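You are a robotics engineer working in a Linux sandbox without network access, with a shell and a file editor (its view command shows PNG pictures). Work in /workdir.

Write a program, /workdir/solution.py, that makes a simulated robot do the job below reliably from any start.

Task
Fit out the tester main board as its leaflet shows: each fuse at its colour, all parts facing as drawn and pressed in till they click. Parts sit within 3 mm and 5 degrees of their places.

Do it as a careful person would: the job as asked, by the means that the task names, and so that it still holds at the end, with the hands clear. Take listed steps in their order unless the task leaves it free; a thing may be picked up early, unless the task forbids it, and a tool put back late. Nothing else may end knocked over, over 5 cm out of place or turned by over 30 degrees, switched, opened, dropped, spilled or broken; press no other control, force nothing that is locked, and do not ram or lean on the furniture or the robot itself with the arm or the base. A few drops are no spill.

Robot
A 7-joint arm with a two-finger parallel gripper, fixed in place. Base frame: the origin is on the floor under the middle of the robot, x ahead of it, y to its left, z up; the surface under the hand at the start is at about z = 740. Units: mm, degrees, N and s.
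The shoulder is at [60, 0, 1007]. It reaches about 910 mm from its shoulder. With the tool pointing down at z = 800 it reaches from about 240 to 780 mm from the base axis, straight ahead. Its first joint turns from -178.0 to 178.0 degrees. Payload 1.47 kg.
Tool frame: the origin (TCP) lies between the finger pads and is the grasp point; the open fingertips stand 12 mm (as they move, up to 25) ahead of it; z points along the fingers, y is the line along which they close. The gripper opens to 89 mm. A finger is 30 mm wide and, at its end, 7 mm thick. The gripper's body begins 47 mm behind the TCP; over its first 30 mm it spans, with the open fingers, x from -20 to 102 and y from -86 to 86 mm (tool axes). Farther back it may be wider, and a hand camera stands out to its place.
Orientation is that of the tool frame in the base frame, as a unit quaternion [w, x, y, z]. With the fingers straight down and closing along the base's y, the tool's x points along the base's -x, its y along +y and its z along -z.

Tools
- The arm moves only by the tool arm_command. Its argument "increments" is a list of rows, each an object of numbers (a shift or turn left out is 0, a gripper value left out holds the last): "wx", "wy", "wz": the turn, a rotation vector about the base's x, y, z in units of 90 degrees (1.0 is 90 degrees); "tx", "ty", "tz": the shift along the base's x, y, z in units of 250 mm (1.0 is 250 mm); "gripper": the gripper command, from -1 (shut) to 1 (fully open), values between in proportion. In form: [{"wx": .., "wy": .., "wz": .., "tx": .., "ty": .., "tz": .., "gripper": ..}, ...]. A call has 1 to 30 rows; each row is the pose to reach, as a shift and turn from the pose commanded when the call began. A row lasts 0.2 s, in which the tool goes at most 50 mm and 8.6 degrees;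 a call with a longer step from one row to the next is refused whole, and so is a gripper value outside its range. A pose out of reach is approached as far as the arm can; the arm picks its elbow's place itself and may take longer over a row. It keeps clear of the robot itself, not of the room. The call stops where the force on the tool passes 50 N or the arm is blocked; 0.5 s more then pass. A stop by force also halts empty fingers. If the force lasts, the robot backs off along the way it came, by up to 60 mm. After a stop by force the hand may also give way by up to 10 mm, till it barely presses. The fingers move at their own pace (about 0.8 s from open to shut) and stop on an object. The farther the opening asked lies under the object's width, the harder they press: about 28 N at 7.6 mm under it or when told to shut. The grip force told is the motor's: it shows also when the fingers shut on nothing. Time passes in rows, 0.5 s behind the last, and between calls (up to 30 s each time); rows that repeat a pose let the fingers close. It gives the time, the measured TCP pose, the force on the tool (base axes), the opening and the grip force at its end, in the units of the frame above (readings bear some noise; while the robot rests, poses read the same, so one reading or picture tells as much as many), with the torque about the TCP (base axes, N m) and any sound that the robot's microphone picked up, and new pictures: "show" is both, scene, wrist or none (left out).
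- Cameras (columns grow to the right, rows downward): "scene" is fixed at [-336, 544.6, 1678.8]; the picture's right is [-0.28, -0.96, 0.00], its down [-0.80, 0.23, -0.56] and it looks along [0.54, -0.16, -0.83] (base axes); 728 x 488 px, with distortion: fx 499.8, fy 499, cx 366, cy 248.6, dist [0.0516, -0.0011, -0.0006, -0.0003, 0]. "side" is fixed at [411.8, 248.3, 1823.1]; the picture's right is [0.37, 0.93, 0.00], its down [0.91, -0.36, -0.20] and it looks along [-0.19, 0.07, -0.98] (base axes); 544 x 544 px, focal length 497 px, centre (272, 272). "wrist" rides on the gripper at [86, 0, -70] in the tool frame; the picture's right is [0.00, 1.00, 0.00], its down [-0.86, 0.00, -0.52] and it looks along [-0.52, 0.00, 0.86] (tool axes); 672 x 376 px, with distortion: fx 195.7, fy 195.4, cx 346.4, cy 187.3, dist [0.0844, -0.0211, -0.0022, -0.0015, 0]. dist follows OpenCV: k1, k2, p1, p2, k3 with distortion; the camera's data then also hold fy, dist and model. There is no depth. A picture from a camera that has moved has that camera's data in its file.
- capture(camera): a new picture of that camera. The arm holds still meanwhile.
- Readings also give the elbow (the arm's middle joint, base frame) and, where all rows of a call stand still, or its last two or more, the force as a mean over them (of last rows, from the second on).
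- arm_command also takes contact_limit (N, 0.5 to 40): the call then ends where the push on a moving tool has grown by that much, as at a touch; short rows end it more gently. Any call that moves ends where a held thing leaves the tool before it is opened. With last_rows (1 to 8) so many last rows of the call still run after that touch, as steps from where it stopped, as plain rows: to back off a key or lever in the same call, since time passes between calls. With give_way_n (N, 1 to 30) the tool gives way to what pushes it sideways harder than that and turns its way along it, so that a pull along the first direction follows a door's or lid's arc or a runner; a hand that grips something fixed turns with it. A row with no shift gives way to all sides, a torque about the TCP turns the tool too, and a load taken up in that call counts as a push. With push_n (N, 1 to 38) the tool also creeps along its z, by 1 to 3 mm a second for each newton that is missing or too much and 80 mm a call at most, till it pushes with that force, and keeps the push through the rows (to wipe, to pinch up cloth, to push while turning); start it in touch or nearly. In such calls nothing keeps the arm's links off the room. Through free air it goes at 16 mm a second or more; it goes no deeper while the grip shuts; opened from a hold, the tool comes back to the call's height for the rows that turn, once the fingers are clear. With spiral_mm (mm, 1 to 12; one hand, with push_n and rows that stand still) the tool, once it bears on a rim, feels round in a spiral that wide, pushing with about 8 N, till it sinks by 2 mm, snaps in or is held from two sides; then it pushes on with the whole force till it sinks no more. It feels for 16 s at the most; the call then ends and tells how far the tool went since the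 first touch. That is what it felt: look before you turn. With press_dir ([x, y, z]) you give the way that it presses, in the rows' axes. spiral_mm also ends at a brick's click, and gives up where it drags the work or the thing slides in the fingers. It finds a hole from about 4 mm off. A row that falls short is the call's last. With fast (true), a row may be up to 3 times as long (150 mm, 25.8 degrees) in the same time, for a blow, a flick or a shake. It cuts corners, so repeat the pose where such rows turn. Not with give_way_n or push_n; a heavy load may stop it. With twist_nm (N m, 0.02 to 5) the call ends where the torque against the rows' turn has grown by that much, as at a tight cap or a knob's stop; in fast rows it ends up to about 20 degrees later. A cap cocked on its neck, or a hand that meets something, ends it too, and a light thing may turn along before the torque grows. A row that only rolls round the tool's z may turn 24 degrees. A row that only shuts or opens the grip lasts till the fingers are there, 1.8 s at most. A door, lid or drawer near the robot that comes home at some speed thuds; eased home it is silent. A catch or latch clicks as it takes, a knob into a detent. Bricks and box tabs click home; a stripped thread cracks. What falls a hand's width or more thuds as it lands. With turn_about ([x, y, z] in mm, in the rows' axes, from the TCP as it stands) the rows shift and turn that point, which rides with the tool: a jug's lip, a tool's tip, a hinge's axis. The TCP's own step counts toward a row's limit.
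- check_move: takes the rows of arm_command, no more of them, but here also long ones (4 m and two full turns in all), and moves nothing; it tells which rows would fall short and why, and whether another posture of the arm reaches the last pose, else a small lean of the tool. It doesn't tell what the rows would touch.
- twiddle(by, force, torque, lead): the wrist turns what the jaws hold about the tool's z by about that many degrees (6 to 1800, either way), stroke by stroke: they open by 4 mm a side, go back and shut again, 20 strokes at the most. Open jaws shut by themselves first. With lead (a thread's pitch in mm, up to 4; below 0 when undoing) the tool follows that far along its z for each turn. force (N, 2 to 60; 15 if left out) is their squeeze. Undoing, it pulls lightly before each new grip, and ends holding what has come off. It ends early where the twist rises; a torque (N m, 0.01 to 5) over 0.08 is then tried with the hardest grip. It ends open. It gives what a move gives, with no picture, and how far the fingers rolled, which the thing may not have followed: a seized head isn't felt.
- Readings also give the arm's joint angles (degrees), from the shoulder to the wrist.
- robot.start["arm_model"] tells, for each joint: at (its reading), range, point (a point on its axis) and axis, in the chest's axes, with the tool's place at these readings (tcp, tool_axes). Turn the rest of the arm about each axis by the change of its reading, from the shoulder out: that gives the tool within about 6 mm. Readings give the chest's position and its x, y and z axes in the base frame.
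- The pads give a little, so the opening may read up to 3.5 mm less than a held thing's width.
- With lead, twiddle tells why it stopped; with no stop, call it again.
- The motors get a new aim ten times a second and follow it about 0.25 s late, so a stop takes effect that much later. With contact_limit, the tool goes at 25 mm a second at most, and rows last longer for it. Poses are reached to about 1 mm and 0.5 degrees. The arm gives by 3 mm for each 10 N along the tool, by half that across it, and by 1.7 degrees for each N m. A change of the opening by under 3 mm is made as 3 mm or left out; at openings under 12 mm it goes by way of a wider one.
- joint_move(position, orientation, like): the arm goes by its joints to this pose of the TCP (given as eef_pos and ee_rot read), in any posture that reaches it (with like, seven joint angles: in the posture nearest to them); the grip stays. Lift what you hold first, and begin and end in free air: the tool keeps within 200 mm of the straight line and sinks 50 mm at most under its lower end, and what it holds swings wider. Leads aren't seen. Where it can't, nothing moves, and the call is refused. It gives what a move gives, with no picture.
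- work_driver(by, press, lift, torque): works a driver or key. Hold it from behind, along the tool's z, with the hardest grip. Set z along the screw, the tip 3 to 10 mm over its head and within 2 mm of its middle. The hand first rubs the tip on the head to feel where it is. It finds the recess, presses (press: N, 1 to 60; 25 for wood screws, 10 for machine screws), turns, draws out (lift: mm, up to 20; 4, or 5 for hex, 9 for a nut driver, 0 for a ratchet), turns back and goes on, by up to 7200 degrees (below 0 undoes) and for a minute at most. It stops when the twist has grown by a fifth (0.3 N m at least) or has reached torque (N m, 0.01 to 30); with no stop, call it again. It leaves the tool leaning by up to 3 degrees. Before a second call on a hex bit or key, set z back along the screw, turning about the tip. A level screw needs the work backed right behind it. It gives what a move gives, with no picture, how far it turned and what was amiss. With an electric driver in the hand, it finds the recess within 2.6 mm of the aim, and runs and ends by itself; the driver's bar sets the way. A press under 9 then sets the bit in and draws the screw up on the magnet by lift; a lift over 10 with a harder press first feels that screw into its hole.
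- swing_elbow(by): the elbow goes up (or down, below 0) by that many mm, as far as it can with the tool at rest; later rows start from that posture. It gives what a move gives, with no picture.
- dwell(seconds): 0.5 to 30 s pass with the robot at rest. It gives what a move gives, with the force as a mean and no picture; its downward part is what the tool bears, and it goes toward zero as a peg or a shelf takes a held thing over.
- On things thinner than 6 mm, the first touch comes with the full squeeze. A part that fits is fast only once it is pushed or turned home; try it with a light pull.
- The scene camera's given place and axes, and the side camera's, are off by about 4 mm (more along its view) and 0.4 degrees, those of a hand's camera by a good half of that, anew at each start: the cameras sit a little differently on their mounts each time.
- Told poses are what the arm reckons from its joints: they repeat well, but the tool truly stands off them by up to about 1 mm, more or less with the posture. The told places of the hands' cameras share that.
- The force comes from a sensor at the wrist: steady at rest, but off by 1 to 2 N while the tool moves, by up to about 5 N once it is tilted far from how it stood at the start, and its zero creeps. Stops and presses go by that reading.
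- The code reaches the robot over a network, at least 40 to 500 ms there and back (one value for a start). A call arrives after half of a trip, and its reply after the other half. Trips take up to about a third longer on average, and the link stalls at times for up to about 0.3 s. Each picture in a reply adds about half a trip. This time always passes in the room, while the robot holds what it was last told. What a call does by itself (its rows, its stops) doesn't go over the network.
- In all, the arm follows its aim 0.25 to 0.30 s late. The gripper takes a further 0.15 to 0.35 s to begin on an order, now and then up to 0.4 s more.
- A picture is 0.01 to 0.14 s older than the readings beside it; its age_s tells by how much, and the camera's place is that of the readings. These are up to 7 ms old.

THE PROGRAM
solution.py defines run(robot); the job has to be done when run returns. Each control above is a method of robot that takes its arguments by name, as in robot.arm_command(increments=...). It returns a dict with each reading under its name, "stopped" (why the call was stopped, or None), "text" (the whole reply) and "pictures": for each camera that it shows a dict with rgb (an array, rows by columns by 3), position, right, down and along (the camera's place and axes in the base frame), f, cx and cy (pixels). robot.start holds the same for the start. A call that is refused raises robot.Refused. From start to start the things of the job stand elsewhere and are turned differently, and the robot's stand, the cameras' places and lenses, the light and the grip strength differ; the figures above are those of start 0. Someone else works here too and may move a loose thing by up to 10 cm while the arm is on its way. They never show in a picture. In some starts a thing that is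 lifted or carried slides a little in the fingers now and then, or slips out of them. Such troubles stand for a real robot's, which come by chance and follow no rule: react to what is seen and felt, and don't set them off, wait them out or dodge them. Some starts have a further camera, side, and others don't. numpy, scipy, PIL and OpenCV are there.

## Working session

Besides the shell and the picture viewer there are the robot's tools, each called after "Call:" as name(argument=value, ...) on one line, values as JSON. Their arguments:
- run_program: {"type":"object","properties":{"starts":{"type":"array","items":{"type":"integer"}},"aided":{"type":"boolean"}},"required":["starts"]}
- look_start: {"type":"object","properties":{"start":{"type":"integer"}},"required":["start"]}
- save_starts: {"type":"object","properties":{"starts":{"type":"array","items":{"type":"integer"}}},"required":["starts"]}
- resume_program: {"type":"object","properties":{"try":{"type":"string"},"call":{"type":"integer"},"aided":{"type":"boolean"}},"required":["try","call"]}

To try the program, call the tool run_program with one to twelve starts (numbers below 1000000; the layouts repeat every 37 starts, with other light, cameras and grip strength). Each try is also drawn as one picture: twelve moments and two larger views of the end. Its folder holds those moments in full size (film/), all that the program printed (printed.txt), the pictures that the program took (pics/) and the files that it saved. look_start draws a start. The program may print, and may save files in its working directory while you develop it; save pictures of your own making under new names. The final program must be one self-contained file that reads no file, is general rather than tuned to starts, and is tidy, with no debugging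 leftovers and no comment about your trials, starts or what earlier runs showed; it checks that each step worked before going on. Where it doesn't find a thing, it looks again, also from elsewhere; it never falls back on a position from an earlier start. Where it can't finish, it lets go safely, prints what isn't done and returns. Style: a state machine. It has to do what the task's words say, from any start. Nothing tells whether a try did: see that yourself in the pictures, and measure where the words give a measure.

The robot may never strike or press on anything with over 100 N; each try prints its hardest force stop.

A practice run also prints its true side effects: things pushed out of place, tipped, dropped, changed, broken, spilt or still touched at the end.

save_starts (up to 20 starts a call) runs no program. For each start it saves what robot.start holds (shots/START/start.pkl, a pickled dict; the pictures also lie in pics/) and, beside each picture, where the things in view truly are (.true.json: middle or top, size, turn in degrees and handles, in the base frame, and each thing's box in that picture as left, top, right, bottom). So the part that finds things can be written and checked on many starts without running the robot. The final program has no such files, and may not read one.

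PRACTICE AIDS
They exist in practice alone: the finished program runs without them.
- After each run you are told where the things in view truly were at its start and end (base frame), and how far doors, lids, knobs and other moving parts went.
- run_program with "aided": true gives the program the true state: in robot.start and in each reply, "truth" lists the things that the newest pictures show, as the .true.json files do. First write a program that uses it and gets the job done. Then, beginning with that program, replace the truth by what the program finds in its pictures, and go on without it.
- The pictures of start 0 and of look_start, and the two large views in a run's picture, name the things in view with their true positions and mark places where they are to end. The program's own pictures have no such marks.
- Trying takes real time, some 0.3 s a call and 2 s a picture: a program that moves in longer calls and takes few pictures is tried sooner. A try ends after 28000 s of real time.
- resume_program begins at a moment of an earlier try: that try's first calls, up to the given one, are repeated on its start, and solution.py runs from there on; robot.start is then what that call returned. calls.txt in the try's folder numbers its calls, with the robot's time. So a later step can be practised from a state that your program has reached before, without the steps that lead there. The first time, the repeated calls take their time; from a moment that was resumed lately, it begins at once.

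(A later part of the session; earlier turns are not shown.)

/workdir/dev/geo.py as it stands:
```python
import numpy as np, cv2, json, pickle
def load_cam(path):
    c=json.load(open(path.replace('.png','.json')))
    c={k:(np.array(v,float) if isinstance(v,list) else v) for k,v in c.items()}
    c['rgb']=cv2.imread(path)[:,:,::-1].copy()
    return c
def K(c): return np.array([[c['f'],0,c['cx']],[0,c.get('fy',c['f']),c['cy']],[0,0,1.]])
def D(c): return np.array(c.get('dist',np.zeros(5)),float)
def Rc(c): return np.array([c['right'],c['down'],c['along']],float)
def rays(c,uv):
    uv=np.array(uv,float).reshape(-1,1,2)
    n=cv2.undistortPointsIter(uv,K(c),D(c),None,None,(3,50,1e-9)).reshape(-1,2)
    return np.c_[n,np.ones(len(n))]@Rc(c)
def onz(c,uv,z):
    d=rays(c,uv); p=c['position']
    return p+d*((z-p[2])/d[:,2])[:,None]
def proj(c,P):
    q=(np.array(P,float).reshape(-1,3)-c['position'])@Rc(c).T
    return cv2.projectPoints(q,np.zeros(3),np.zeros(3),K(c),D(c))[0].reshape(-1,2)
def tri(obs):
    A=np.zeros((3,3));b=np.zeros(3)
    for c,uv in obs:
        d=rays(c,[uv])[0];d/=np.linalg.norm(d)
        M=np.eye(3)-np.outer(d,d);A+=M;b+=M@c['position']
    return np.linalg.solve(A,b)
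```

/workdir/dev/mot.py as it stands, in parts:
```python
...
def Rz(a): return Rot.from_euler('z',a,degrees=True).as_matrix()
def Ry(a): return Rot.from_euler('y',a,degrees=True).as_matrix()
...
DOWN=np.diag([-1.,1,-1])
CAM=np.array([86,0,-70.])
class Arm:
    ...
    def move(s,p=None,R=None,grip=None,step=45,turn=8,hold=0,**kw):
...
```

View /tmp/a.png

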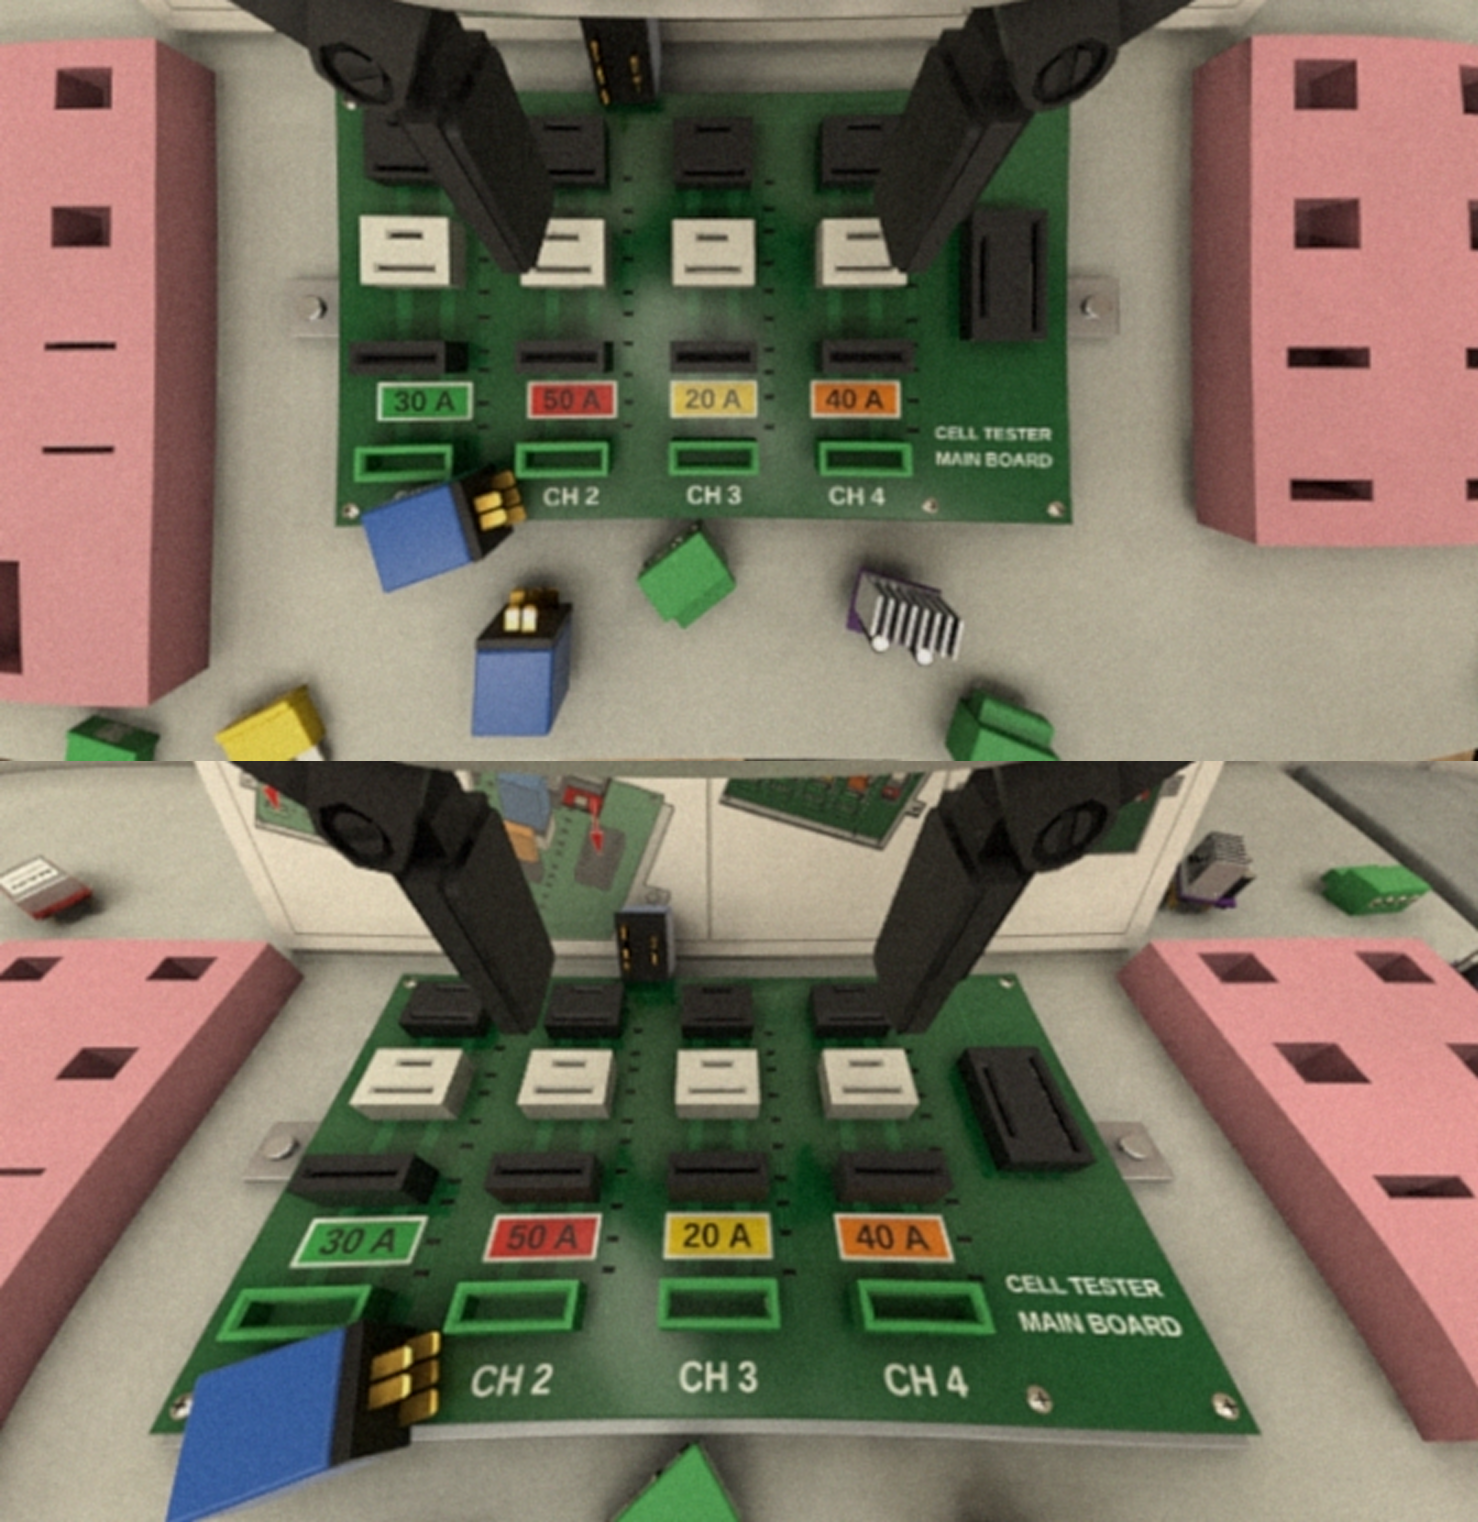

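```bash
cd /workdir
cat >> dev/mot.py <<'EOF'
class Kin:
    def __init__(s,start):
        m=start['arm_model']; s.at=np.array(m['at']); s.lim=np.array(m['range'])
        o=np.array(start['chest position']); A=np.array(start['chest axes']).T
        s.pt=np.array(m['point'])@A.T+o; s.ax=np.array(m['axis'])@A.T; s.ax/=np.linalg.norm(s.ax,axis=1)[:,None]
        s.tcp=A@np.array(m['tcp'])+o; s.R=A@np.array(m['tool_axes']).T
    def fk(s,q):
        R=np.eye(3);t=np.zeros(3);P=[];A=[]
        for i in range(7):
            P.append(R@s.pt[i]+t);A.append(R@s.ax[i])
            r=Rot.from_rotvec(s.ax[i]*(q[i]-s.at[i]),degrees=True).as_matrix()
            t=t+R@(s.pt[i]-r@s.pt[i]);R=R@r
        return R@s.tcp+t,R@s.R,np.array(P),np.array(A)
    def ik(s,p,R,q0,rest=None):
        q=np.array(q0,float)
        for it in range(100):
            t,r,P,A=s.fk(q)
            e=np.r_[(p-t)/300,Rot.from_matrix(R@r.T).as_rotvec()]
            J=np.vstack([np.cross(A,t-P).T/300,A.T])
            Ji=J.T@np.linalg.inv(J@J.T+1e-4*np.eye(6))
            dq=Ji@e
            if rest is not None and it<60: dq+=(np.eye(7)-Ji@J)@np.radians(rest-q)*0.2
            dq=np.degrees(dq); dq*=min(1,15/abs(dq).max())
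            q=np.clip(q+dq,s.lim[:,0],s.lim[:,1])
            if np.linalg.norm(e)<1e-4 and (rest is None or it>60): return q
        return None
def R_quat(R):
    q=Rot.from_matrix(R).as_quat(); return [float(q[3]),*map(float,q[:3])]
EOF
cd dev; python3 -c "
from mot import *
np.set_printoptions(precision=2,suppress=True)
for st in (0,1,5):
  s=pickle.load(open(f'../shots/{st}/start.pkl','rb'))
  k=Kin(s); print(k.fk(np.zeros(7)))
"
python3 - <<'EOF'
import json,pickle,numpy as np
for s in range(27):
    st=pickle.load(open(f'/workdir/shots/{s}/start.pkl','rb'))
    t=json.load(open(f'/workdir/shots/{s}/pics/000_scene.true.json'))['things']
    far=sorted([round(np.hypot(a['centre'][0]-60,a['centre'][1])) for a in t])
    w=st['pictures']['wrist']
    print(s,len(t),st['eef_pos'],st['ee_rot'],np.round(st['joint angles']),st['chest position'][2],list(st['pictures']),far[0],far[-3:],min(a['foot_top_z'][0] for a in t),w['f'],w['rgb'].shape,st['pictures']['scene']['position'])
EOF
```

```text
(array([ -40.95,    0.02, 1889.34]), array([[-1.,  0., -0.],
       [-0., -1.,  0.],
       [-0.,  0.,  1.]]), array([[  60.1 ,    0.1 , 1007.  ],
       [  60.1 ,    0.1 , 1007.  ],
       [  60.05,    0.1 , 1300.  ],
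       [ 112.59,    0.08, 1300.04],
       [  35.08,    0.05, 1642.52],
       [  35.08,    0.05, 1642.52],
       [ -40.93,    0.04, 1739.54]]), array([[ 0.,  0.,  1.],
       [ 0.,  1.,  0.],
       [-0., -0.,  1.],
       [ 0.,  1., -0.],
       [-0., -0.,  1.],
       [-0.,  1., -0.],
       [-0.,  0.,  1.]]))
(array([ -41.13,   -0.19, 1889.35]), array([[-1., -0., -0.],
       [ 0., -1., -0.],
       [-0., -0.,  1.]]), array([[  59.9 ,   -0.1 , 1007.  ],
       [  59.9 ,   -0.1 , 1007.  ],
       [  59.9 ,   -0.12, 1300.  ],
       [ 112.4 ,   -0.21, 1299.99],
       [  34.86,   -0.1 , 1642.49],
       [  34.86,   -0.1 , 1642.49],
       [ -41.12,   -0.17, 1739.55]]), array([[ 0.,  0.,  1.],
       [ 0.,  1.,  0.],
       [-0.,  0.,  1.],
       [ 0.,  1.,  0.],
       [-0., -0.,  1.],
       [-0.,  1.,  0.],
       [-0., -0.,  1.]]))
(array([ -41.14,    0.07, 1889.16]), array([[-1.,  0.,  0.],
       [-0., -1.,  0.],
       [ 0.,  0.,  1.]]), array([[  59.9 ,    0.  , 1006.9 ],
       [  59.9 ,    0.  , 1006.9 ],
       [  59.91,    0.05, 1299.9 ],
       [ 112.4 ,    0.01, 1299.89],
       [  34.9 ,   -0.04, 1642.36],
       [  34.9 ,   -0.04, 1642.36],
       [ -41.15,    0.01, 1739.36]]), array([[ 0.,  0.,  1.],
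       [ 0.,  1.,  0.],
       [-0.,  0.,  1.],
       [ 0.,  1., -0.],
       [ 0., -0.,  1.],
       [-0.,  1., -0.],
       [ 0.,  0.,  1.]]))
0 16 [427.3, 320.4, 1049.4] [0.0, 0.0, 1.0, 0.0] [  39.    2.    2.  102.    0.   77. -139.] 1007.0 ['scene', 'wrist', 'side'] 278 [620, 624, 630] 738.0 195.7 (376, 672, 3) [-336.   544.6 1678.8]
1 16 [496.5, 12.2, 1000.6] [0.0, 0.0, 1.0, 0.0] [  89.  -36.  -71.  117.  -35.   79. -150.] 1007.0 ['scene', 'wrist', 'side'] 456 [683, 738, 827] 738.0 195.7 (376, 672, 3) [-375.5  613.9 1950. ]
2 16 [411.4, 211.8, 1029.2] [0.0, 0.0, 1.0, 0.0] [  55.  -14.  -21.  120.   -5.   73. -144.] 1007.0 ['scene', 'wrist', 'side'] 330 [592, 652, 709] 738.0 195.7 (376, 672, 3) [-367.4  661.9 1472.1]
3 16 [453.6, -23.1, 1068.5] [0.001, 0.002, 1.0, 0.001] [  79.  -44.  -57.  115.  -35.   92. -151.] 1007.2 ['scene', 'wrist', 'side'] 455 [695, 712, 765] 738.0 195.7 (376, 672, 3) [-254.8  517.5 1646.6]
4 16 [279.2, 392.2, 1057.3] [0.0, 0.0, 1.0, 0.0] [  59.   -6.    2.  108.    0.   77. -119.] 1006.9 ['scene', 'wrist', 'side'] 364 [744, 768, 795] 738.0 195.7 (376, 672, 3) [ 473.6 -677.4 1550.2]
5 16 [433.7, 311.5, 1024.0] [0.0, 0.0, 1.0, 0.001] [  37.    2.    3.  106.   -0.   73. -140.] 1006.9 ['scene', 'wrist', 'side'] 379 [690, 791, 807] 738.0 195.7 (376, 672, 3) [-316.3  687.6 1581.3]
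6 16 [403.1, 174.6, 1021.7] [0.0, -0.002, 1.0, 0.0] [  74.  -24.  -40.  126.  -16.   74. -139.] 1007.0 ['scene', 'wrist', 'side'] 315 [615, 652, 779] 738.0 195.7 (376, 672, 3) [ 169.9  937.2 1368.9]
7 16 [372.5, 151.2, 1061.8] [0.0, 0.0, 1.0, 0.0] [  58.  -29.  -25.  126.  -12.   81. -142.] 1007.0 ['scene', 'wrist', 'side'] 391 [661, 679, 707] 738.0 195.7 (376, 672, 3) [-621.6  532.4 1657.5]
8 16 [239.5, 469.2, 1044.9] [0.0, 0.0, 1.0, 0.0] [  68.    4.    1.   99.    0.   77. -111.] 1006.9 ['scene', 'wrist', 'side'] 270 [622, 676, 738] 738.0 195.7 (376, 672, 3) [ 451.8 -386.7 1390.8]
9 16 [489.4, -193.1, 1019.6] [0.0, 0.0, 1.0, 0.0] [-23.  -1.  -1. 110.   0.  72. 156.] 1007.1 ['scene', 'wrist', 'side'] 236 [552, 570, 601] 738.0 195.7 (376, 672, 3) [  72.   736.5 1543.2]
10 16 [230.4, 429.1, 1090.9] [0.0, 0.0, 1.0, 0.0] [  66.   -3.    2.  100.    0.   83. -112.] 1007.0 ['scene', 'wrist', 'side'] 366 [677, 736, 759] 735.0 195.7 (376, 672, 3) [-475.7  570.7 1386.2]
11 16 [441.4, 144.4, 1067.2] [0.002, 0.002, 1.0, -0.001] [  94.  -31.  -56.  114.  -26.   85. -136.] 1007.0 ['scene', 'wrist', 'side'] 319 [676, 738, 779] 738.0 195.7 (376, 672, 3) [-689.9  550.5 1858. ]
12 16 [463.2, 19.5, 998.2] [0.001, -0.002, 1.0, 0.001] [  88.   64. -117.  121.   53.   97.  138.] 1006.9 ['scene', 'wrist', 'side'] 213 [620, 655, 738] 738.0 195.7 (376, 672, 3) [ -64.6  832.9 1359.7]
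13 16 [454.0, -17.1, 1028.6] [0.001, 0.0, 1.0, -0.001] [  80.  -47.  -60.  121.  -39.   88. -148.] 1006.9 ['scene', 'wrist', 'side'] 238 [576, 578, 656] 738.0 195.7 (376, 672, 3) [  19.9  586.8 1603.4]
14 16 [419.7, -181.5, 1047.9] [-0.001, -0.002, 1.0, 0.0] [-43. -15.  14. 119.   4.  76. 150.] 1007.0 ['scene', 'wrist', 'side'] 217 [554, 569, 629] 738.0 195.7 (376, 672, 3) [ 127.5  506.4 1667.2]
15 16 [381.3, 90.5, 1094.6] [0.0, 0.001, 1.0, 0.0] [  89.  -50.  -45.  120.  -33.   99. -129.] 1007.2 ['scene', 'wrist', 'side'] 299 [684, 729, 750] 735.0 195.7 (376, 672, 3) [-537.5  578.5 1407. ]
16 16 [353.5, 369.7, 1032.9] [0.001, -0.001, 1.0, 0.0] [  50.   -1.    2.  108.    0.   74. -129.] 1007.1 ['scene', 'wrist', 'side'] 363 [693, 708, 727] 738.0 195.7 (376, 672, 3) [ 382.5 -354.9 1510.3]
17 16 [238.0, 348.1, 1016.6] [0.0, 0.001, 1.0, 0.001] [  64.  -17.   -1.  126.   -0.   71. -117.] 1007.0 ['scene', 'wrist', 'side'] 282 [681, 749, 774] 738.0 195.7 (376, 672, 3) [-376.   561.1 1622. ]
18 16 [216.4, 397.5, 1022.7] [0.0, 0.0, 1.0, 0.0] [  68.  -10.    0.  118.    0.   72. -112.] 1006.9 ['scene', 'wrist', 'side'] 408 [643, 666, 694] 735.0 195.7 (376, 672, 3) [ 578.  -641.7 1693.8]
19 16 [391.1, -20.2, 1076.0] [0.0, 0.0, 1.0, 0.0] [  52.  -40.  -38.  124.  -24.   89. -158.] 1007.0 ['scene', 'wrist', 'side'] 231 [526, 538, 603] 738.0 195.7 (376, 672, 3) [-141.5  862.3 1812.2]
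20 16 [451.1, 49.2, 1020.6] [0.001, -0.001, 1.0, 0.0] [  86.  -42.  -60.  122.  -36.   84. -141.] 1007.0 ['scene', 'wrist', 'side'] 388 [716, 751, 814] 738.0 195.7 (376, 672, 3) [-312.7  570.3 1593.9]
21 16 [243.2, 265.7, 992.0] [0.0, 0.0, 1.0, 0.0] [  56.  -30.   -0.  141.   -0.   69. -124.] 1007.1 ['scene', 'wrist', 'side'] 316 [582, 585, 714] 738.0 195.7 (376, 672, 3) [-592.6  472.1 1360.7]
22 16 [434.7, 226.7, 1020.8] [0.0, 0.0, 1.0, 0.0] [  38.   -8.   -6.  116.   -1.   71. -148.] 1007.0 ['scene', 'wrist', 'side'] 296 [612, 639, 688] 738.0 195.7 (376, 672, 3) [ 284.2 -353.8 1581.7]
23 16 [421.7, 171.4, 1034.6] [0.0, 0.0, 1.0, -0.001] [  72.  -21.  -40.  121.  -14.   75. -143.] 1006.9 ['scene', 'wrist', 'side'] 449 [712, 719, 845] 736.0 195.7 (376, 672, 3) [-349.1  469.  1484.2]
24 16 [380.7, 314.5, 989.3] [-0.001, 0.0, 1.0, 0.0] [  44.   -5.    0.  118.    0.   66. -136.] 1007.2 ['scene', 'wrist', 'side'] 309 [596, 640, 664] 738.0 195.7 (376, 672, 3) [ 419.6 -317.6 1636.7]
25 16 [126.4, 448.1, 1060.3] [0.0, 0.0, 1.0, 0.0] [ 81.  -5.   1. 107.   0.  78. -98.] 1006.9 ['scene', 'wrist', 'side'] 306 [639, 671, 719] 735.0 195.7 (376, 672, 3) [ 497.9 -349.7 1530.5]
26 16 [447.2, -292.3, 1034.6] [0.0, -0.003, 1.0, -0.001] [-34.   1.  -3. 104.  -0.  74. 143.] 1007.1 ['scene', 'wrist', 'side'] 251 [657, 682, 698] 738.0 195.7 (376, 672, 3) [ -16.4  668.4 1583.4]
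```

```bash
cd /workdir; cat > solution.py <<'EOF'
import sys,time; sys.path.insert(0,'/workdir/dev')
from mot import *
np.set_printoptions(precision=1,suppress=True)
def run(robot):
    a=Arm(robot); k=Kin(robot.start)
    C=np.array([255,420,754.])
    def jm(p,R):
        q=np.array(a.last['joint angles']); best=None
        az=np.degrees(np.arctan2(p[1],p[0]-60))
        for sw in (0,-30,30):
          for j7 in (-120,0,120):
            q0=np.array([az+sw,10,-sw,110,0,60,j7])
            s=k.ik(p,R,q0,q0)
            if s is not None and (k.fk(s)[2][4][2]>900):
                c=np.abs(s-q)[:6].sum()*.2+np.abs(s-q0)[:6].sum()
                if best is None or c<best[0]: best=(c,s)
        if best is None: print('no ik'); return False
        t=time.time()
        try: r=robot.joint_move(position=list(map(float,p)),orientation=R_quat(R),like=list(map(float,best[1])))
        except robot.Refused as e: print('refused',e); return False
        a.last=r; a.p=np.array(p,float); a.R=R
        print('jm',best[1],r['joint angles'],r['stopped'],np.array(r['eef_pos'])-p,k.fk(r['joint angles'])[0]-r['eef_pos'],r['time'],round(time.time()-t,2))
        return True
    a.move(C+[-50,-50,250])
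    for name,P in (('mod',[226,291,754]),('rel',[114,381,751]),('term',[177,355,747]),('fuse',[20,424,744])):
        for az in (45,100,160,-140,-80,-20):
            R=Rz(az)@Ry(-20)@DOWN
            d=Rz(az)@np.array([1,0,0.])
            cam=np.array(P)-d*50; cam[2]=836
            p=cam-R@CAM
            if jm(p+[0,0,70],R):
                t=time.time(); r=a.move(p,show='wrist',hold=1); print(name,az,r['eef_pos'],r['joint angles'],round(time.time()-t,2))
                t=time.time(); a.move(p+[0,0,70]); print(round(time.time()-t,2))
EOF
```

```text
(no output)
```

Call:
run_program(starts=[0])

```text
start 0: the program ran to its end; ended at 140 s after 73 calls; force stops 0; side effects: none; picture: runs/005_start0/film.png
truly, at the start (base frame, mm): load module middle [226.0, 291.0, 754.0], turned 120.0 degrees; load module middle [549.0, 242.0, 754.0], turned 73.0 degrees; load module middle [547.0, 352.0, 754.0], turned -160.0 degrees; load module middle [479.0, 163.0, 754.0], turned -102.0 degrees; blue relay middle [114.0, 381.0, 751.0], turned -46.0 degrees; blue relay middle [-26.0, 624.0, 751.0], turned 116.0 degrees; blue relay middle [305.0, 516.0, 763.0], turned 45.0 degrees; blue relay middle [139.0, 436.0, 765.0], turned -117.0 degrees; green blade fuse middle [-35.0, 465.0, 744.0], turned 119.0 degrees; red blade fuse middle [45.0, 620.0, 765.0], turned -45.0 degrees; yellow blade fuse middle [20.0, 424.0, 744.0], turned 160.0 degrees; orange blade fuse middle [-66.0, 579.0, 744.0], turned 170.0 degrees; green terminal block middle [611.0, 292.0, 747.0], turned -37.0 degrees; green terminal block middle [220.0, 227.0, 747.0], turned -65.0 degrees; green terminal block middle [177.0, 355.0, 747.0], turned 172.0 degrees; green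 terminal block middle [392.0, 85.0, 747.0], turned -37.0 degrees
truly, at the end (base frame, mm): load module middle [226.0, 291.0, 754.0], turned 120.0 degrees; load module middle [549.0, 242.0, 754.0], turned 73.0 degrees; load module middle [547.0, 352.0, 754.0], turned -160.0 degrees; load module middle [479.0, 163.0, 754.0], turned -102.0 degrees; blue relay middle [114.0, 381.0, 751.0], turned -46.0 degrees; blue relay middle [-26.0, 624.0, 751.0], turned 116.0 degrees; blue relay middle [305.0, 516.0, 763.0], turned 45.0 degrees; blue relay middle [139.0, 436.0, 765.0], turned -117.0 degrees; green blade fuse middle [-35.0, 465.0, 744.0], turned 119.0 degrees; red blade fuse middle [45.0, 620.0, 765.0], turned -45.0 degrees; yellow blade fuse middle [20.0, 424.0, 744.0], turned 160.0 degrees; orange blade fuse middle [-66.0, 579.0, 744.0], turned 170.0 degrees; green terminal block middle [611.0, 292.0, 747.0], turned -37.0 degrees; green terminal block middle [220.0, 227.0, 747.0], turned -65.0 degrees; green terminal block middle [177.0, 355.0, 747.0], turned 172.0 degrees; green terminal block middle [392.0, 85.0, 747.0], turned -37.0 degrees
.8, 149.6, -52.0, 11.2, -111.0] 2.7
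1.68
jm [ 75.3  -9.1  -1.2 150.9  23.3  21.7 133.7] [70.0, -9.1, 4.2, 150.6, 24.8, 22.3, 132.6] None [-0.1 -0.1 -0. ] [0.3 0.2 0.5] 83.0 4.69
term 100 [167.2, 409.0, 799.9] [72.6, 3.9, 5.5, 150.4, 44.1, 10.0, 115.5] 2.63
0.97
jm [ 72.4  -8.4  -1.4 144.8  27.7  46.7  71.2] [73.4, -8.4, -2.3, 144.8, 27.5, 46.5, 71.3] None [-0. -0. -0.] [-0.1  0.6  0.2] 88.2 1.55
term 160 [125.4, 373.4, 799.1] [73.9, 2.3, -1.1, 146.9, 36.2, 35.3, 62.2] 3.02
1.22
jm [ 73.1  -5.4  -2.6 138.7  10.8  64.5  24.3] [71.8, -5.2, -1.4, 138.5, 10.9, 64.7, 24.0] None [ 0.2 -0.  -0.1] [ 0.1  0.  -0. ] 93.1 1.33
term -140 [135.3, 320.1, 800.1] [71.3, 3.9, -0.3, 141.9, 12.9, 52.4, 21.4] 2.13
1.5
jm [ 70.6  -5.3   2.4 138.5  -9.6  65.1 -21.6] [70.8, -5.2, 2.0, 138.4, -9.5, 65.1, -21.7] None [ 0.3  0.  -0.1] [ 0.1 -0.2 -0.1] 97.9 1.29
term -80 [185.7, 300.8, 799.7] [69.9, 3.8, 2.6, 141.9, -11.4, 52.8, -19.0] 1.99
0.82
jm [ 70.9  -8.2   1.8 144.4 -27.   48.1 -68.4] [69.4, -8.4, 3.4, 144.6, -26.9, 47.9, -68.5] None [-0.4 -0.3  0.4] [ 0.1 -0.1 -0.3] 102.7 2.21
term -20 [228.2, 335.7, 799.4] [67.4, 2.3, 3.6, 146.7, -35.4, 36.8, -59.3] 2.3
0.77
jm [  92.     0.2    2.1  138.5  -29.7   31.4 -106.7] [78.5, 0.2, 15.6, 138.3, -29.4, 31.7, -107.1] None [-0.3 -0.2  0.3] [0.4 0.4 0.1] 107.5 1.83
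fuse 45 [58.7, 462.4, 799.4] [78.6, 11.0, 13.2, 138.6, -46.6, 23.3, -91.6] 3.06
0.99
jm [ 66.3   0.4  29.6 142.    4.   17.7 172.2] [72.2, 0.4, 23.6, 142.0, 4.4, 17.7, 172.0] None [0.  0.3 0.1] [ 0.5 -0.2 -0. ] 117.0 4.16
fuse 100 [11.0, 477.6, 799.2] [84.1, 11.8, 10.7, 143.5, -2.1, 5.0, 176.3] 2.39
1.37
jm [ 98.6   0.3  -2.7 137.   30.3  37.6  92.5] [84.4, 0.2, 11.5, 137.2, 30.5, 37.3, 92.4] None [-0.1  0.3 -0.3] [ 0.4 -0.   0.6] 122.5 2.65
fuse 160 [-30.9, 442.7, 799.3] [84.1, 10.4, 13.5, 138.7, 36.8, 26.2, 84.8] 2.01
1.23
jm [ 68.5   3.1  25.5 130.2  17.1  60.2  43.9] [80.1, 2.9, 13.8, 130.0, 17.7, 60.4, 43.3] None [0.2 0.2 0.7] [-0.2  0.4  0. ] 127.4 2.21
fuse -140 [-21.9, 388.7, 799.9] [80.0, 11.5, 14.6, 133.1, 17.8, 48.9, 41.4] 2.03
0.96
jm [ 95.1   4.5   0.5 126.7  -1.7  68.7  -3.5] [93.1, 4.4, 2.6, 126.8, -1.9, 68.7, -3.4] None [0.1 0.1 0.4] [-0.  -0.2  0. ] 132.2 1.68
fuse -80 [29.3, 370.5, 800.2] [92.2, 12.3, 3.4, 130.1, -2.7, 57.5, -2.4] 3.0
0.93
jm [ 92.3   2.4   4.8 131.1 -21.3  57.8 -49.7] [89.2, 2.5, 7.8, 130.9, -21.4, 58.0, -49.8] None [0.1 0.4 0.1] [ 0.1 -0.   0.1] 137.1 1.77
fuse -20 [70.9, 404.6, 799.9] [88.4, 11.1, 7.8, 133.5, -26.5, 48.0, -43.7] 2.28
1.35
```

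```bash
cd /workdir; cut -c1-260 $(ls -d runs/*start0 | tail -1)/printed.txt | head -60
```

```text
jm [  44.2  -17.5   16.5  159.6   -1.4   18.  -163. ] [46.0, -17.2, 14.3, 159.4, -3.2, 18.1, -161.6] None [ 0.3 -0.  -0. ] [-0.   0.3 -0. ] 4.2 2.36
mod 45 [264.8, 329.6, 800.3] [25.8, -1.9, 27.3, 159.4, -37.0, 3.3, -134.9] 2.11
1.7
jm [ 88.5 -19.4 -28.2 158.3   8.9  23.7 132.7] [84.6, -18.7, -23.8, 158.2, 12.1, 23.9, 130.6] None [ 0.1 -0.1 -0.1] [-0.4 -0.2 -0.5] 14.2 4.75
mod 100 [216.5, 345.3, 799.7] [103.0, -3.5, -36.1, 157.4, 47.0, 12.2, 101.6] 2.78
0.91
jm [102.  -21.4 -43.4 151.8   7.1  47.5  76.1] [98.6, -20.3, -40.0, 151.7, 9.3, 47.8, 74.2] None [0.3 0.1 0.2] [ 0.1 -0.1 -0. ] 19.4 1.69
mod 160 [174.3, 309.8, 799.1] [105.8, -5.7, -45.6, 153.9, 27.0, 36.6, 57.7] 3.9
0.87
jm [ 87.9 -14.1 -28.1 145.7   0.7  65.5  21.2] [84.8, -13.6, -25.0, 145.6, 1.3, 65.6, 20.5] None [ 0.  -0.2 -0. ] [ 0.2 -0.1 -0.2] 24.4 1.57
mod -140 [184.3, 255.6, 800.0] [84.9, -2.7, -25.2, 149.4, 6.8, 52.2, 14.9] 2.47
1.31
jm [ 59.6 -13.1   2.4 146.8 -13.1  62.9 -30.5] [58.1, -13.1, 4.0, 146.7, -12.9, 63.0, -30.6] None [ 0.4 -0.2  0.1] [-0.3  0.2  0.2] 29.3 1.67
mod -80 [235.0, 236.8, 799.3] [56.8, -2.8, 4.5, 150.4, -16.3, 49.6, -26.2] 2.5
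1.43
jm [ 21.5 -21.6  40.2 154.2  -9.4  39.4 -92.8] [23.1, -21.2, 38.5, 154.3, -10.7, 39.5, -92.1] None [-0.2 -0.2 -0.1] [ 0.4 -0.3  0.1] 34.4 2.06
mod -20 [277.2, 272.5, 799.7] [10.8, -6.4, 48.3, 155.7, -32.3, 28.5, -72.5] 2.08
0.9
jm [  49.    -8.5   31.5  148.6  -18.1   23.4 -128.5] [48.7, -8.4, 31.7, 148.5, -18.7, 23.4, -128.3] None [-0.   0.2 -0.4] [ 0.5 -0.1  0. ] 39.1 2.03
rel 45 [152.8, 420.0, 799.3] [43.6, 6.5, 32.3, 146.6, -53.6, 16.9, -99.6] 2.04
0.75
jm [ 55.   -7.7  29.7 148.9  26.3  20.3 141.8] [52.4, -8.0, 32.6, 149.0, 27.1, 20.2, 141.3] None [-0.2 -0.2 -0.2] [-0.2 -0.1 -0.1] 48.3 4.63
rel 100 [104.6, 435.0, 799.7] [52.7, 6.6, 32.7, 151.0, 20.8, 4.3, 144.0] 2.26
1.29
jm [ 53.3  -7.5  28.2 143.3  34.1  44.5  76.5] [55.8, -7.4, 25.8, 143.4, 33.6, 44.1, 76.8] None [-0.1 -0.   0.4] [0.2 0.4 0. ] 53.6 1.86
rel 160 [62.4, 399.5, 799.7] [56.3, 4.3, 27.4, 145.8, 36.0, 30.5, 72.2] 2.4
1.01
jm [ 53.9  -4.2  26.2 137.1  16.3  63.3  30.3] [55.1, -4.3, 25.0, 137.2, 16.3, 63.2, 30.1] None [-0.3 -0.3  0.1] [0.5 0.5 0.4] 58.6 1.47
rel -140 [71.4, 346.0, 799.4] [55.3, 5.8, 25.8, 140.7, 13.9, 50.1, 30.8] 1.79
1.08
jm [ 51.3  -3.5  31.2 135.8  -4.6  66.4 -15.3] [55.5, -3.4, 27.1, 135.8, -4.9, 66.3, -15.2] None [ 0.2  0.3 -0.1] [-0.2 -0.1  0.1] 63.3 1.12
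rel -80 [122.8, 326.9, 800.0] [55.3, 6.5, 27.2, 139.2, -10.8, 54.8, -9.4] 2.09
0.9
jm [ 51.8  -6.7  31.3 141.3 -20.8  50.9 -63.2] [55.7, -6.4, 27.4, 141.1, -21.5, 51.2, -62.7] None [-0.2  0.3  0.3] [0.3 0.4 0.4] 68.2 2.31
rel -20 [165.2, 361.7, 799.2] [54.4, 4.9, 27.4, 143.1, -33.7, 42.1, -51.0] 2.56
1.55
jm [  43.3  -10.4   27.4  151.6  -11.5   20.  -143.7] [44.3, -10.3, 26.3, 151.6, -12.3, 19.9, -143.3] None [0.5 0.2 0.3] [-0.2 -0.2 -0.1] 73.7 2.17
term 45 [215.7, 393.6, 799.5] [35.7, 4.9, 28.8, 149.6, -52.0, 11.2, -111.0] 2.7
1.68
jm [ 75.3  -9.1  -1.2 150.9  23.3  21.7 133.7] [70.0, -9.1, 4.2, 150.6, 24.8, 22.3, 132.6] None [-0.1 -0.1 -0. ] [0.3 0.2 0.5] 83.0 4.69
term 100 [167.2, 409.0, 799.9] [72.6, 3.9, 5.5, 150.4, 44.1, 10.0, 115.5] 2.63
0.97
jm [ 72.4  -8.4  -1.4 144.8  27.7  46.7  71.2] [73.4, -8.4, -2.3, 144.8, 27.5, 46.5, 71.3] None [-0. -0. -0.] [-0.1  0.6  0.2] 88.2 1.55
term 160 [125.4, 373.4, 799.1] [73.9, 2.3, -1.1, 146.9, 36.2, 35.3, 62.2] 3.02
1.22
jm [ 73.1  -5.4  -2.6 138.7  10.8  64.5  24.3] [71.8, -5.2, -1.4, 138.5, 10.9, 64.7, 24.0] None [ 0.2 -0.  -0.1] [ 0.1  0.  -0. ] 93.1 1.33
term -140 [135.3, 320.1, 800.1] [71.3, 3.9, -0.3, 141.9, 12.9, 52.4, 21.4] 2.13
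1.5
jm [ 70.6  -5.3   2.4 138.5  -9.6  65.1 -21.6] [70.8, -5.2, 2.0, 138.4, -9.5, 65.1, -21.7] None [ 0.3  0.  -0.1] [ 0.1 -0.2 -0.1] 97.9 1.29
term -80 [185.7, 300.8, 799.7] [69.9, 3.8, 2.6, 141.9, -11.4, 52.8, -19.0] 1.99
0.82
jm [ 70.9  -8.2   1.8 144.4 -27.   48.1 -68.4] [69.4, -8.4, 3.4, 144.6, -26.9, 47.9, -68.5] None [-0.4 -0.3  0.4] [ 0.1 -0.1 -0.3] 102.7 2.21
term -20 [228.2, 335.7, 799.4] [67.4, 2.3, 3.6, 146.7, -35.4, 36.8, -59.3] 2.3
0.77
jm [  92.     0.2    2.1  138.5  -29.7   31.4 -106.7] [78.5, 0.2, 15.6, 138.3, -29.4, 31.7, -107.1] None [-0.3 -0.2  0.3] [0.4 0.4 0.1] 107.5 1.83
fuse 45 [58.7, 462.4, 799.4] [78.6, 11.0, 13.2, 138.6, -46.6, 23.3, -91.6] 3.06
0.99
jm [ 66.3   0.4  29.6 142.    4.   17.7 172.2] [72.2, 0.4, 23.6, 142.0, 4.4, 17.7, 172.0] None [0.  0.3 0.1] [ 0.5 -0.2 -0. ] 117.0 4.16
fuse 100 [11.0, 477.6, 799.2] [84.1, 11.8, 10.7, 143.5, -2.1, 5.0, 176.3] 2.39
1.37
```

```bash
cd /workdir/dev; cat > crops.py <<'EOF'
from geo import *
import glob
def crop(c,P,half=32,size=420):
    """virtual pinhole view aimed at P, z up"""
    d=np.array(P,float)-c['position']; r=np.linalg.norm(d); d/=r
    x=np.cross(d,[0,0,1.]); 
    x=x/np.linalg.norm(x) if np.linalg.norm(x)>.15 else -c['right']+d*(c['right']@d)
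    x/=np.linalg.norm(x); y=np.cross(d,x)
    v=dict(position=c['position'],right=x,down=y,along=d,f=size/2*r/half,cx=size/2-.5,cy=size/2-.5)
    g=np.stack(np.meshgrid(np.arange(size),np.arange(size)),-1).reshape(-1,2)
    D_=np.c_[(g-v['cx'])/v['f'],np.ones(len(g))]@Rc(v)
    uv=proj(c,c['position']+D_*100).reshape(size,size,2).astype(np.float32)
    v['rgb']=cv2.remap(c['rgb'],uv[...,0],uv[...,1],cv2.INTER_CUBIC)
    return v
def sheet(ims,n,path):
    ims=list(ims)
    while len(ims)%n: ims.append(np.zeros_like(ims[0]))
    cv2.imwrite(path,np.vstack([np.hstack(ims[i:i+n]) for i in range(0,len(ims),n)])[...,::-1])
if __name__=='__main__':
    f=sorted(glob.glob('../runs/005_start0/pics/*wrist.png'))[1:]
    Ps=[[226,291,754],[114,381,751],[177,355,747],[20,424,744]]
    ims=[crop(load_cam(x),Ps[i//6],30,400)['rgb'] for i,x in enumerate(f)]
    sheet(ims[:12],3,'/tmp/a.png'); sheet(ims[12:],3,'/tmp/b.png')
EOF
python3 crops.py
```

```text
(no output)
```

View /tmp/a.png

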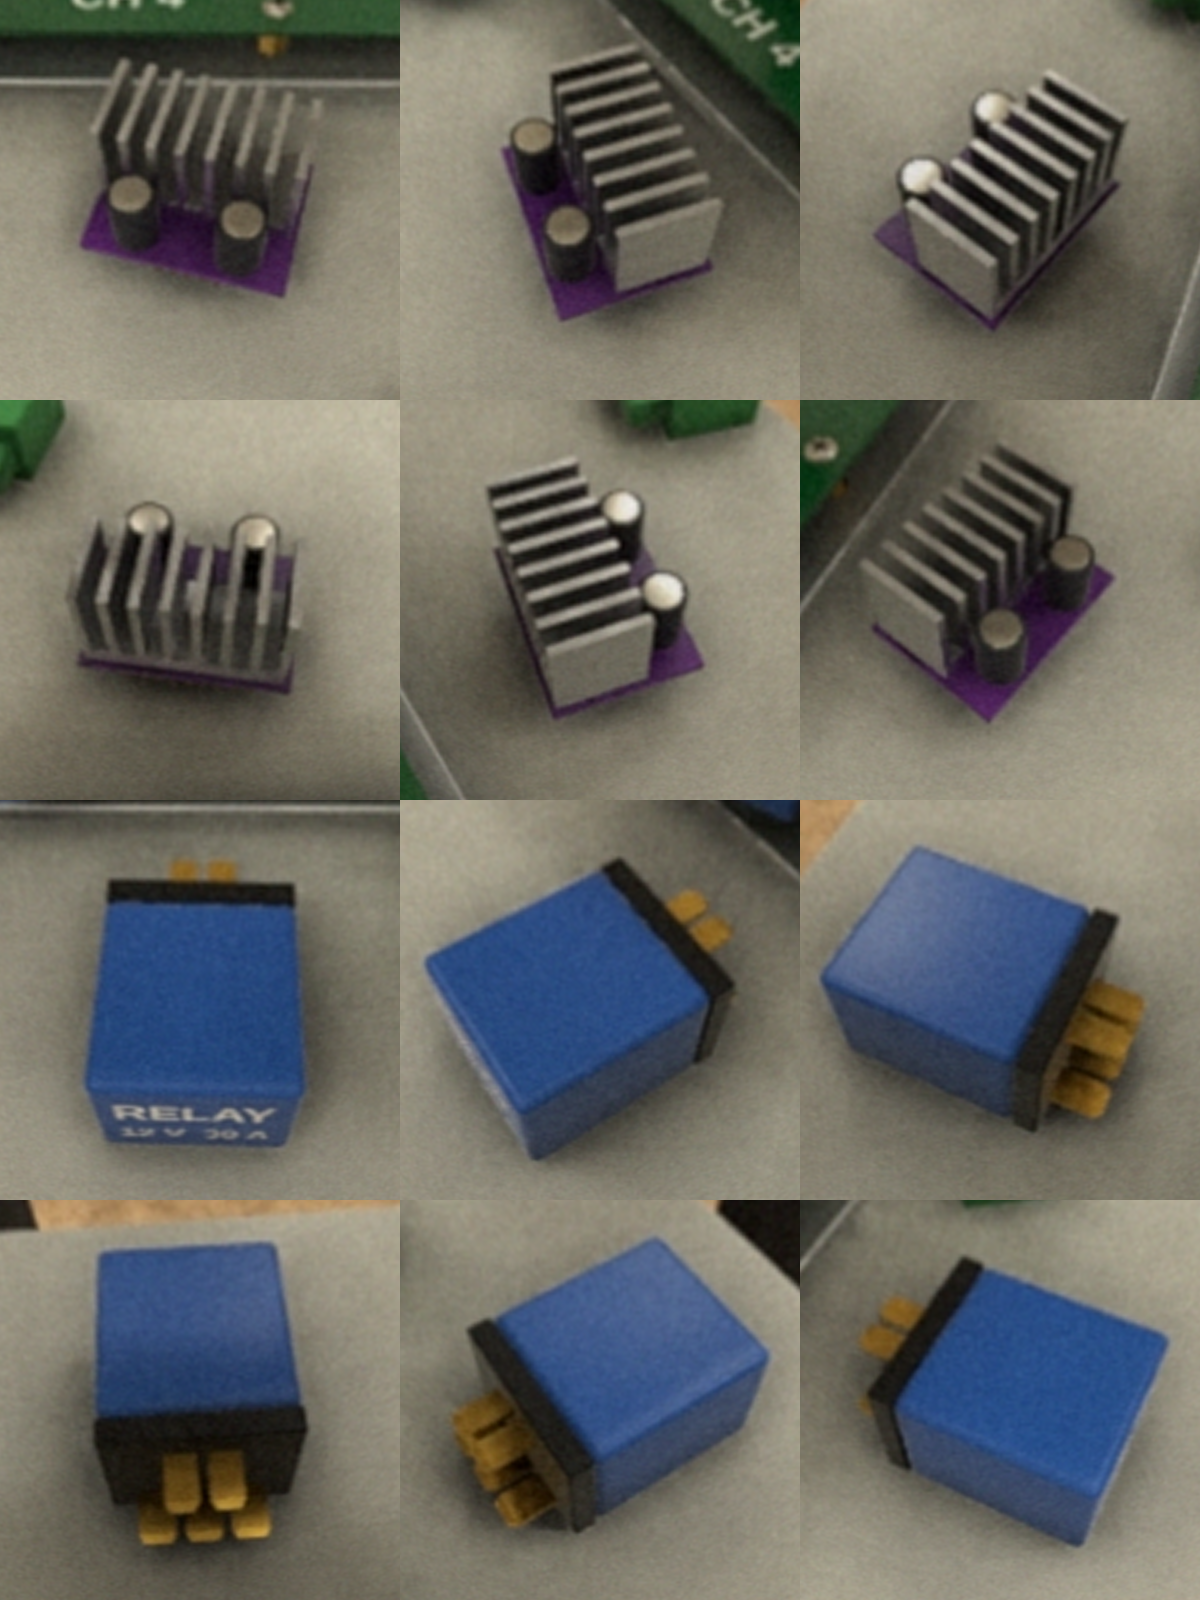

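View /tmp/b.png

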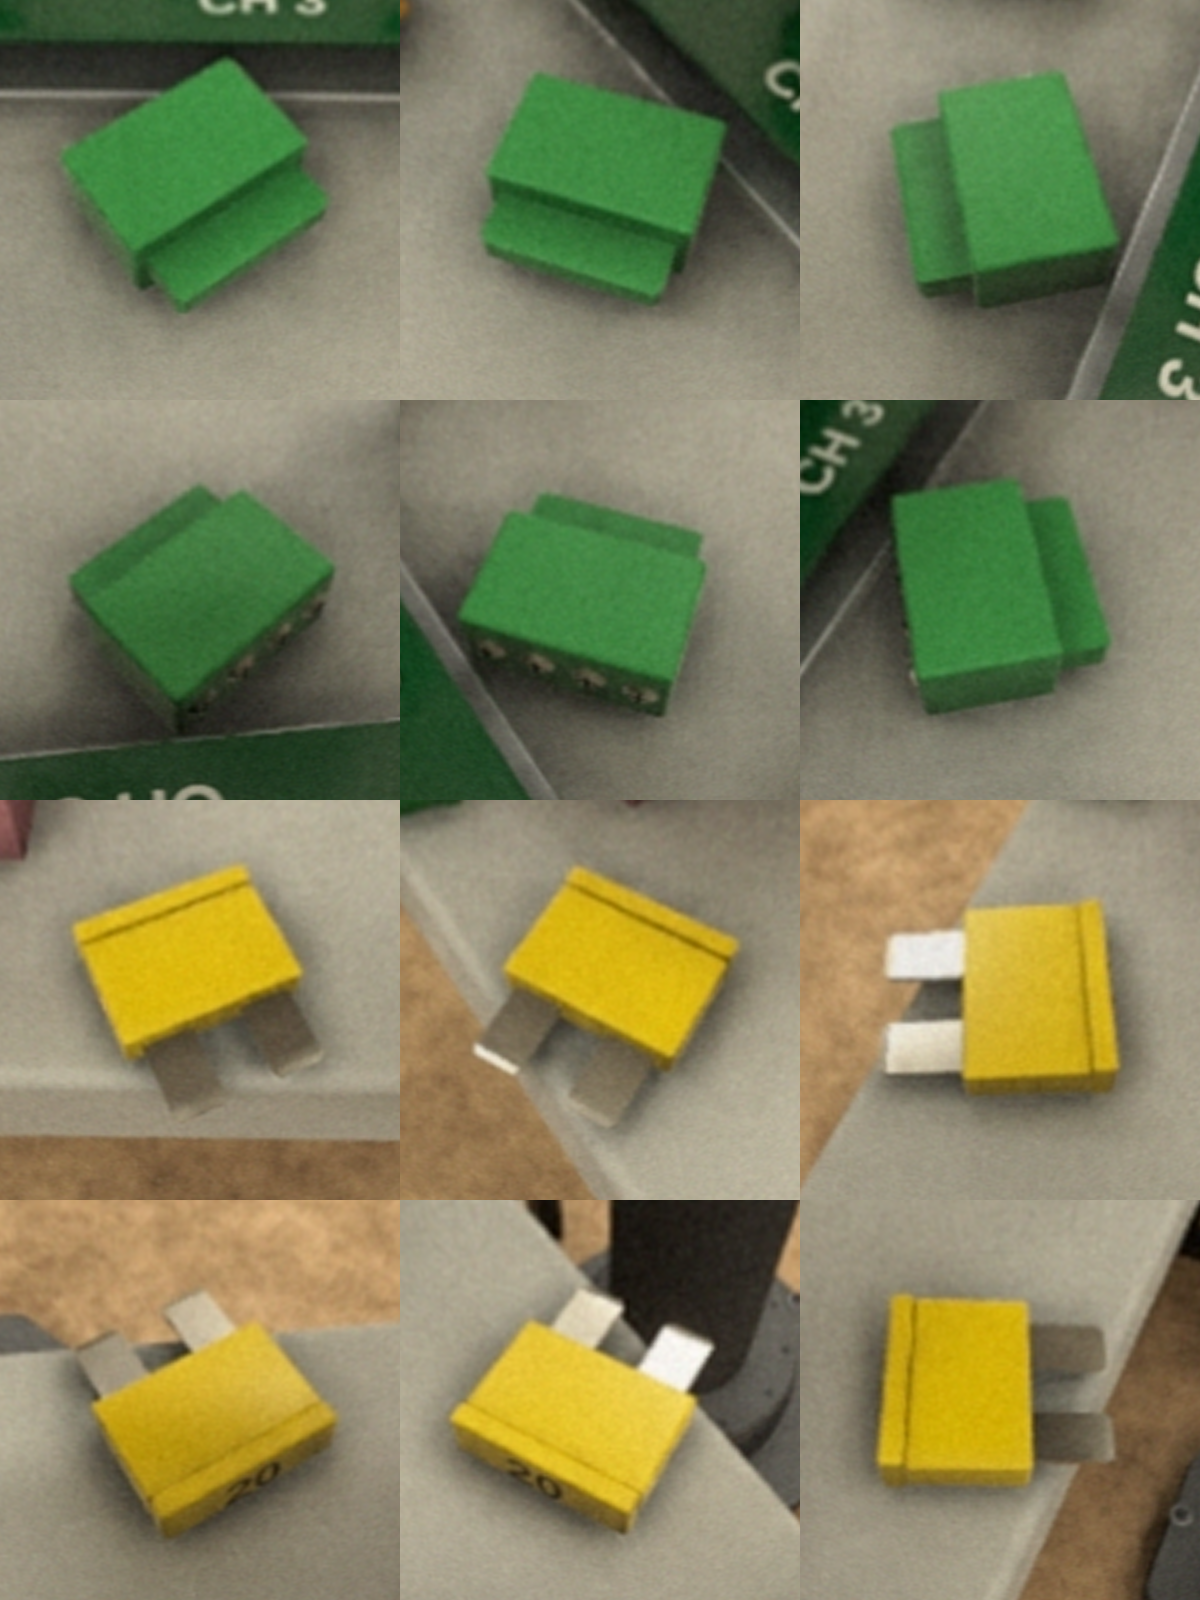

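```bash
cd /workdir; cat >> dev/mot.py <<'EOF'
def jmove(a,k,p,R,minz=880,verbose=False):
    robot=a.r; p=np.array(p,float)
    q=np.array(a.last['joint angles']); best=None
    az=np.degrees(np.arctan2(p[1],p[0]-60))
    for sw in (0,-40,40):
      for j7 in (-120,0,120):
        q0=np.array([az+sw,10,-sw,110,0,60,j7])
        s=k.ik(p,R,q0,q0)
        if s is not None and (k.fk(s)[2][4][2]>minz):
            c=np.abs(s-q)[:6].sum()*.2+np.abs(s-q0)[:6].sum()+max(0,abs(s[6])-160)*5
            if best is None or c<best[0]: best=(c,s)
    if best is None: print('no ik'); return False
    try: r=robot.joint_move(position=list(map(float,p)),orientation=R_quat(R),like=list(map(float,best[1])))
    except robot.Refused as e: print('refused',e); return False
    a.last=r; a.p=np.array(p,float); a.R=R
    if verbose or r['stopped']: print('jm',best[1],r['joint angles'],r['stopped'])
    return True
EOF
cat > solution.py <<'EOF'
import sys,time; sys.path.insert(0,'/workdir/dev')
from mot import *
np.set_printoptions(precision=1,suppress=True)
def run(robot):
    a=Arm(robot); k=Kin(robot.start)
    sc=robot.start['pictures']['scene']
    P=sc['position']+sc['along']*400+sc['down']*20
    log=[]
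    def shot(cam):
        r=robot.capture(camera=cam); log.append(dict(p=a.last['eef_pos'],q=a.last['ee_rot'],w=a.last['grip_width'],j=a.last['joint angles'],pic=r['pictures'][cam],cam=cam))
    # tool z along picture down
    z=sc['down']; 
    print(P)
    R0=np.c_[sc['right'],np.cross(z,sc['right']),z]
    P=P+z*60
    for ang in (0,90,180,270):
        R=R0@Rz(ang)
        if jmove(a,k,P,R,verbose=True):
            for g in ((1,0.3,-0.3,-1) if ang in (90,) else (1,-0.3)):
                a.move(grip=g,hold=7); shot('scene')
    a.move(grip=1,hold=6)
    jmove(a,k,[300,300,1000],Rz(45)@DOWN)
    for g in (1,0.6,0.3,0,-0.3,-0.6,-1):
        a.move(grip=g,hold=7); print(g,a.last['grip_width'],a.last['grasp_force']); shot('wrist')
    a.move(grip=1,hold=6)
    pickle.dump(log,open('log.pkl','wb'))
EOF
```

```text
(no output)
```

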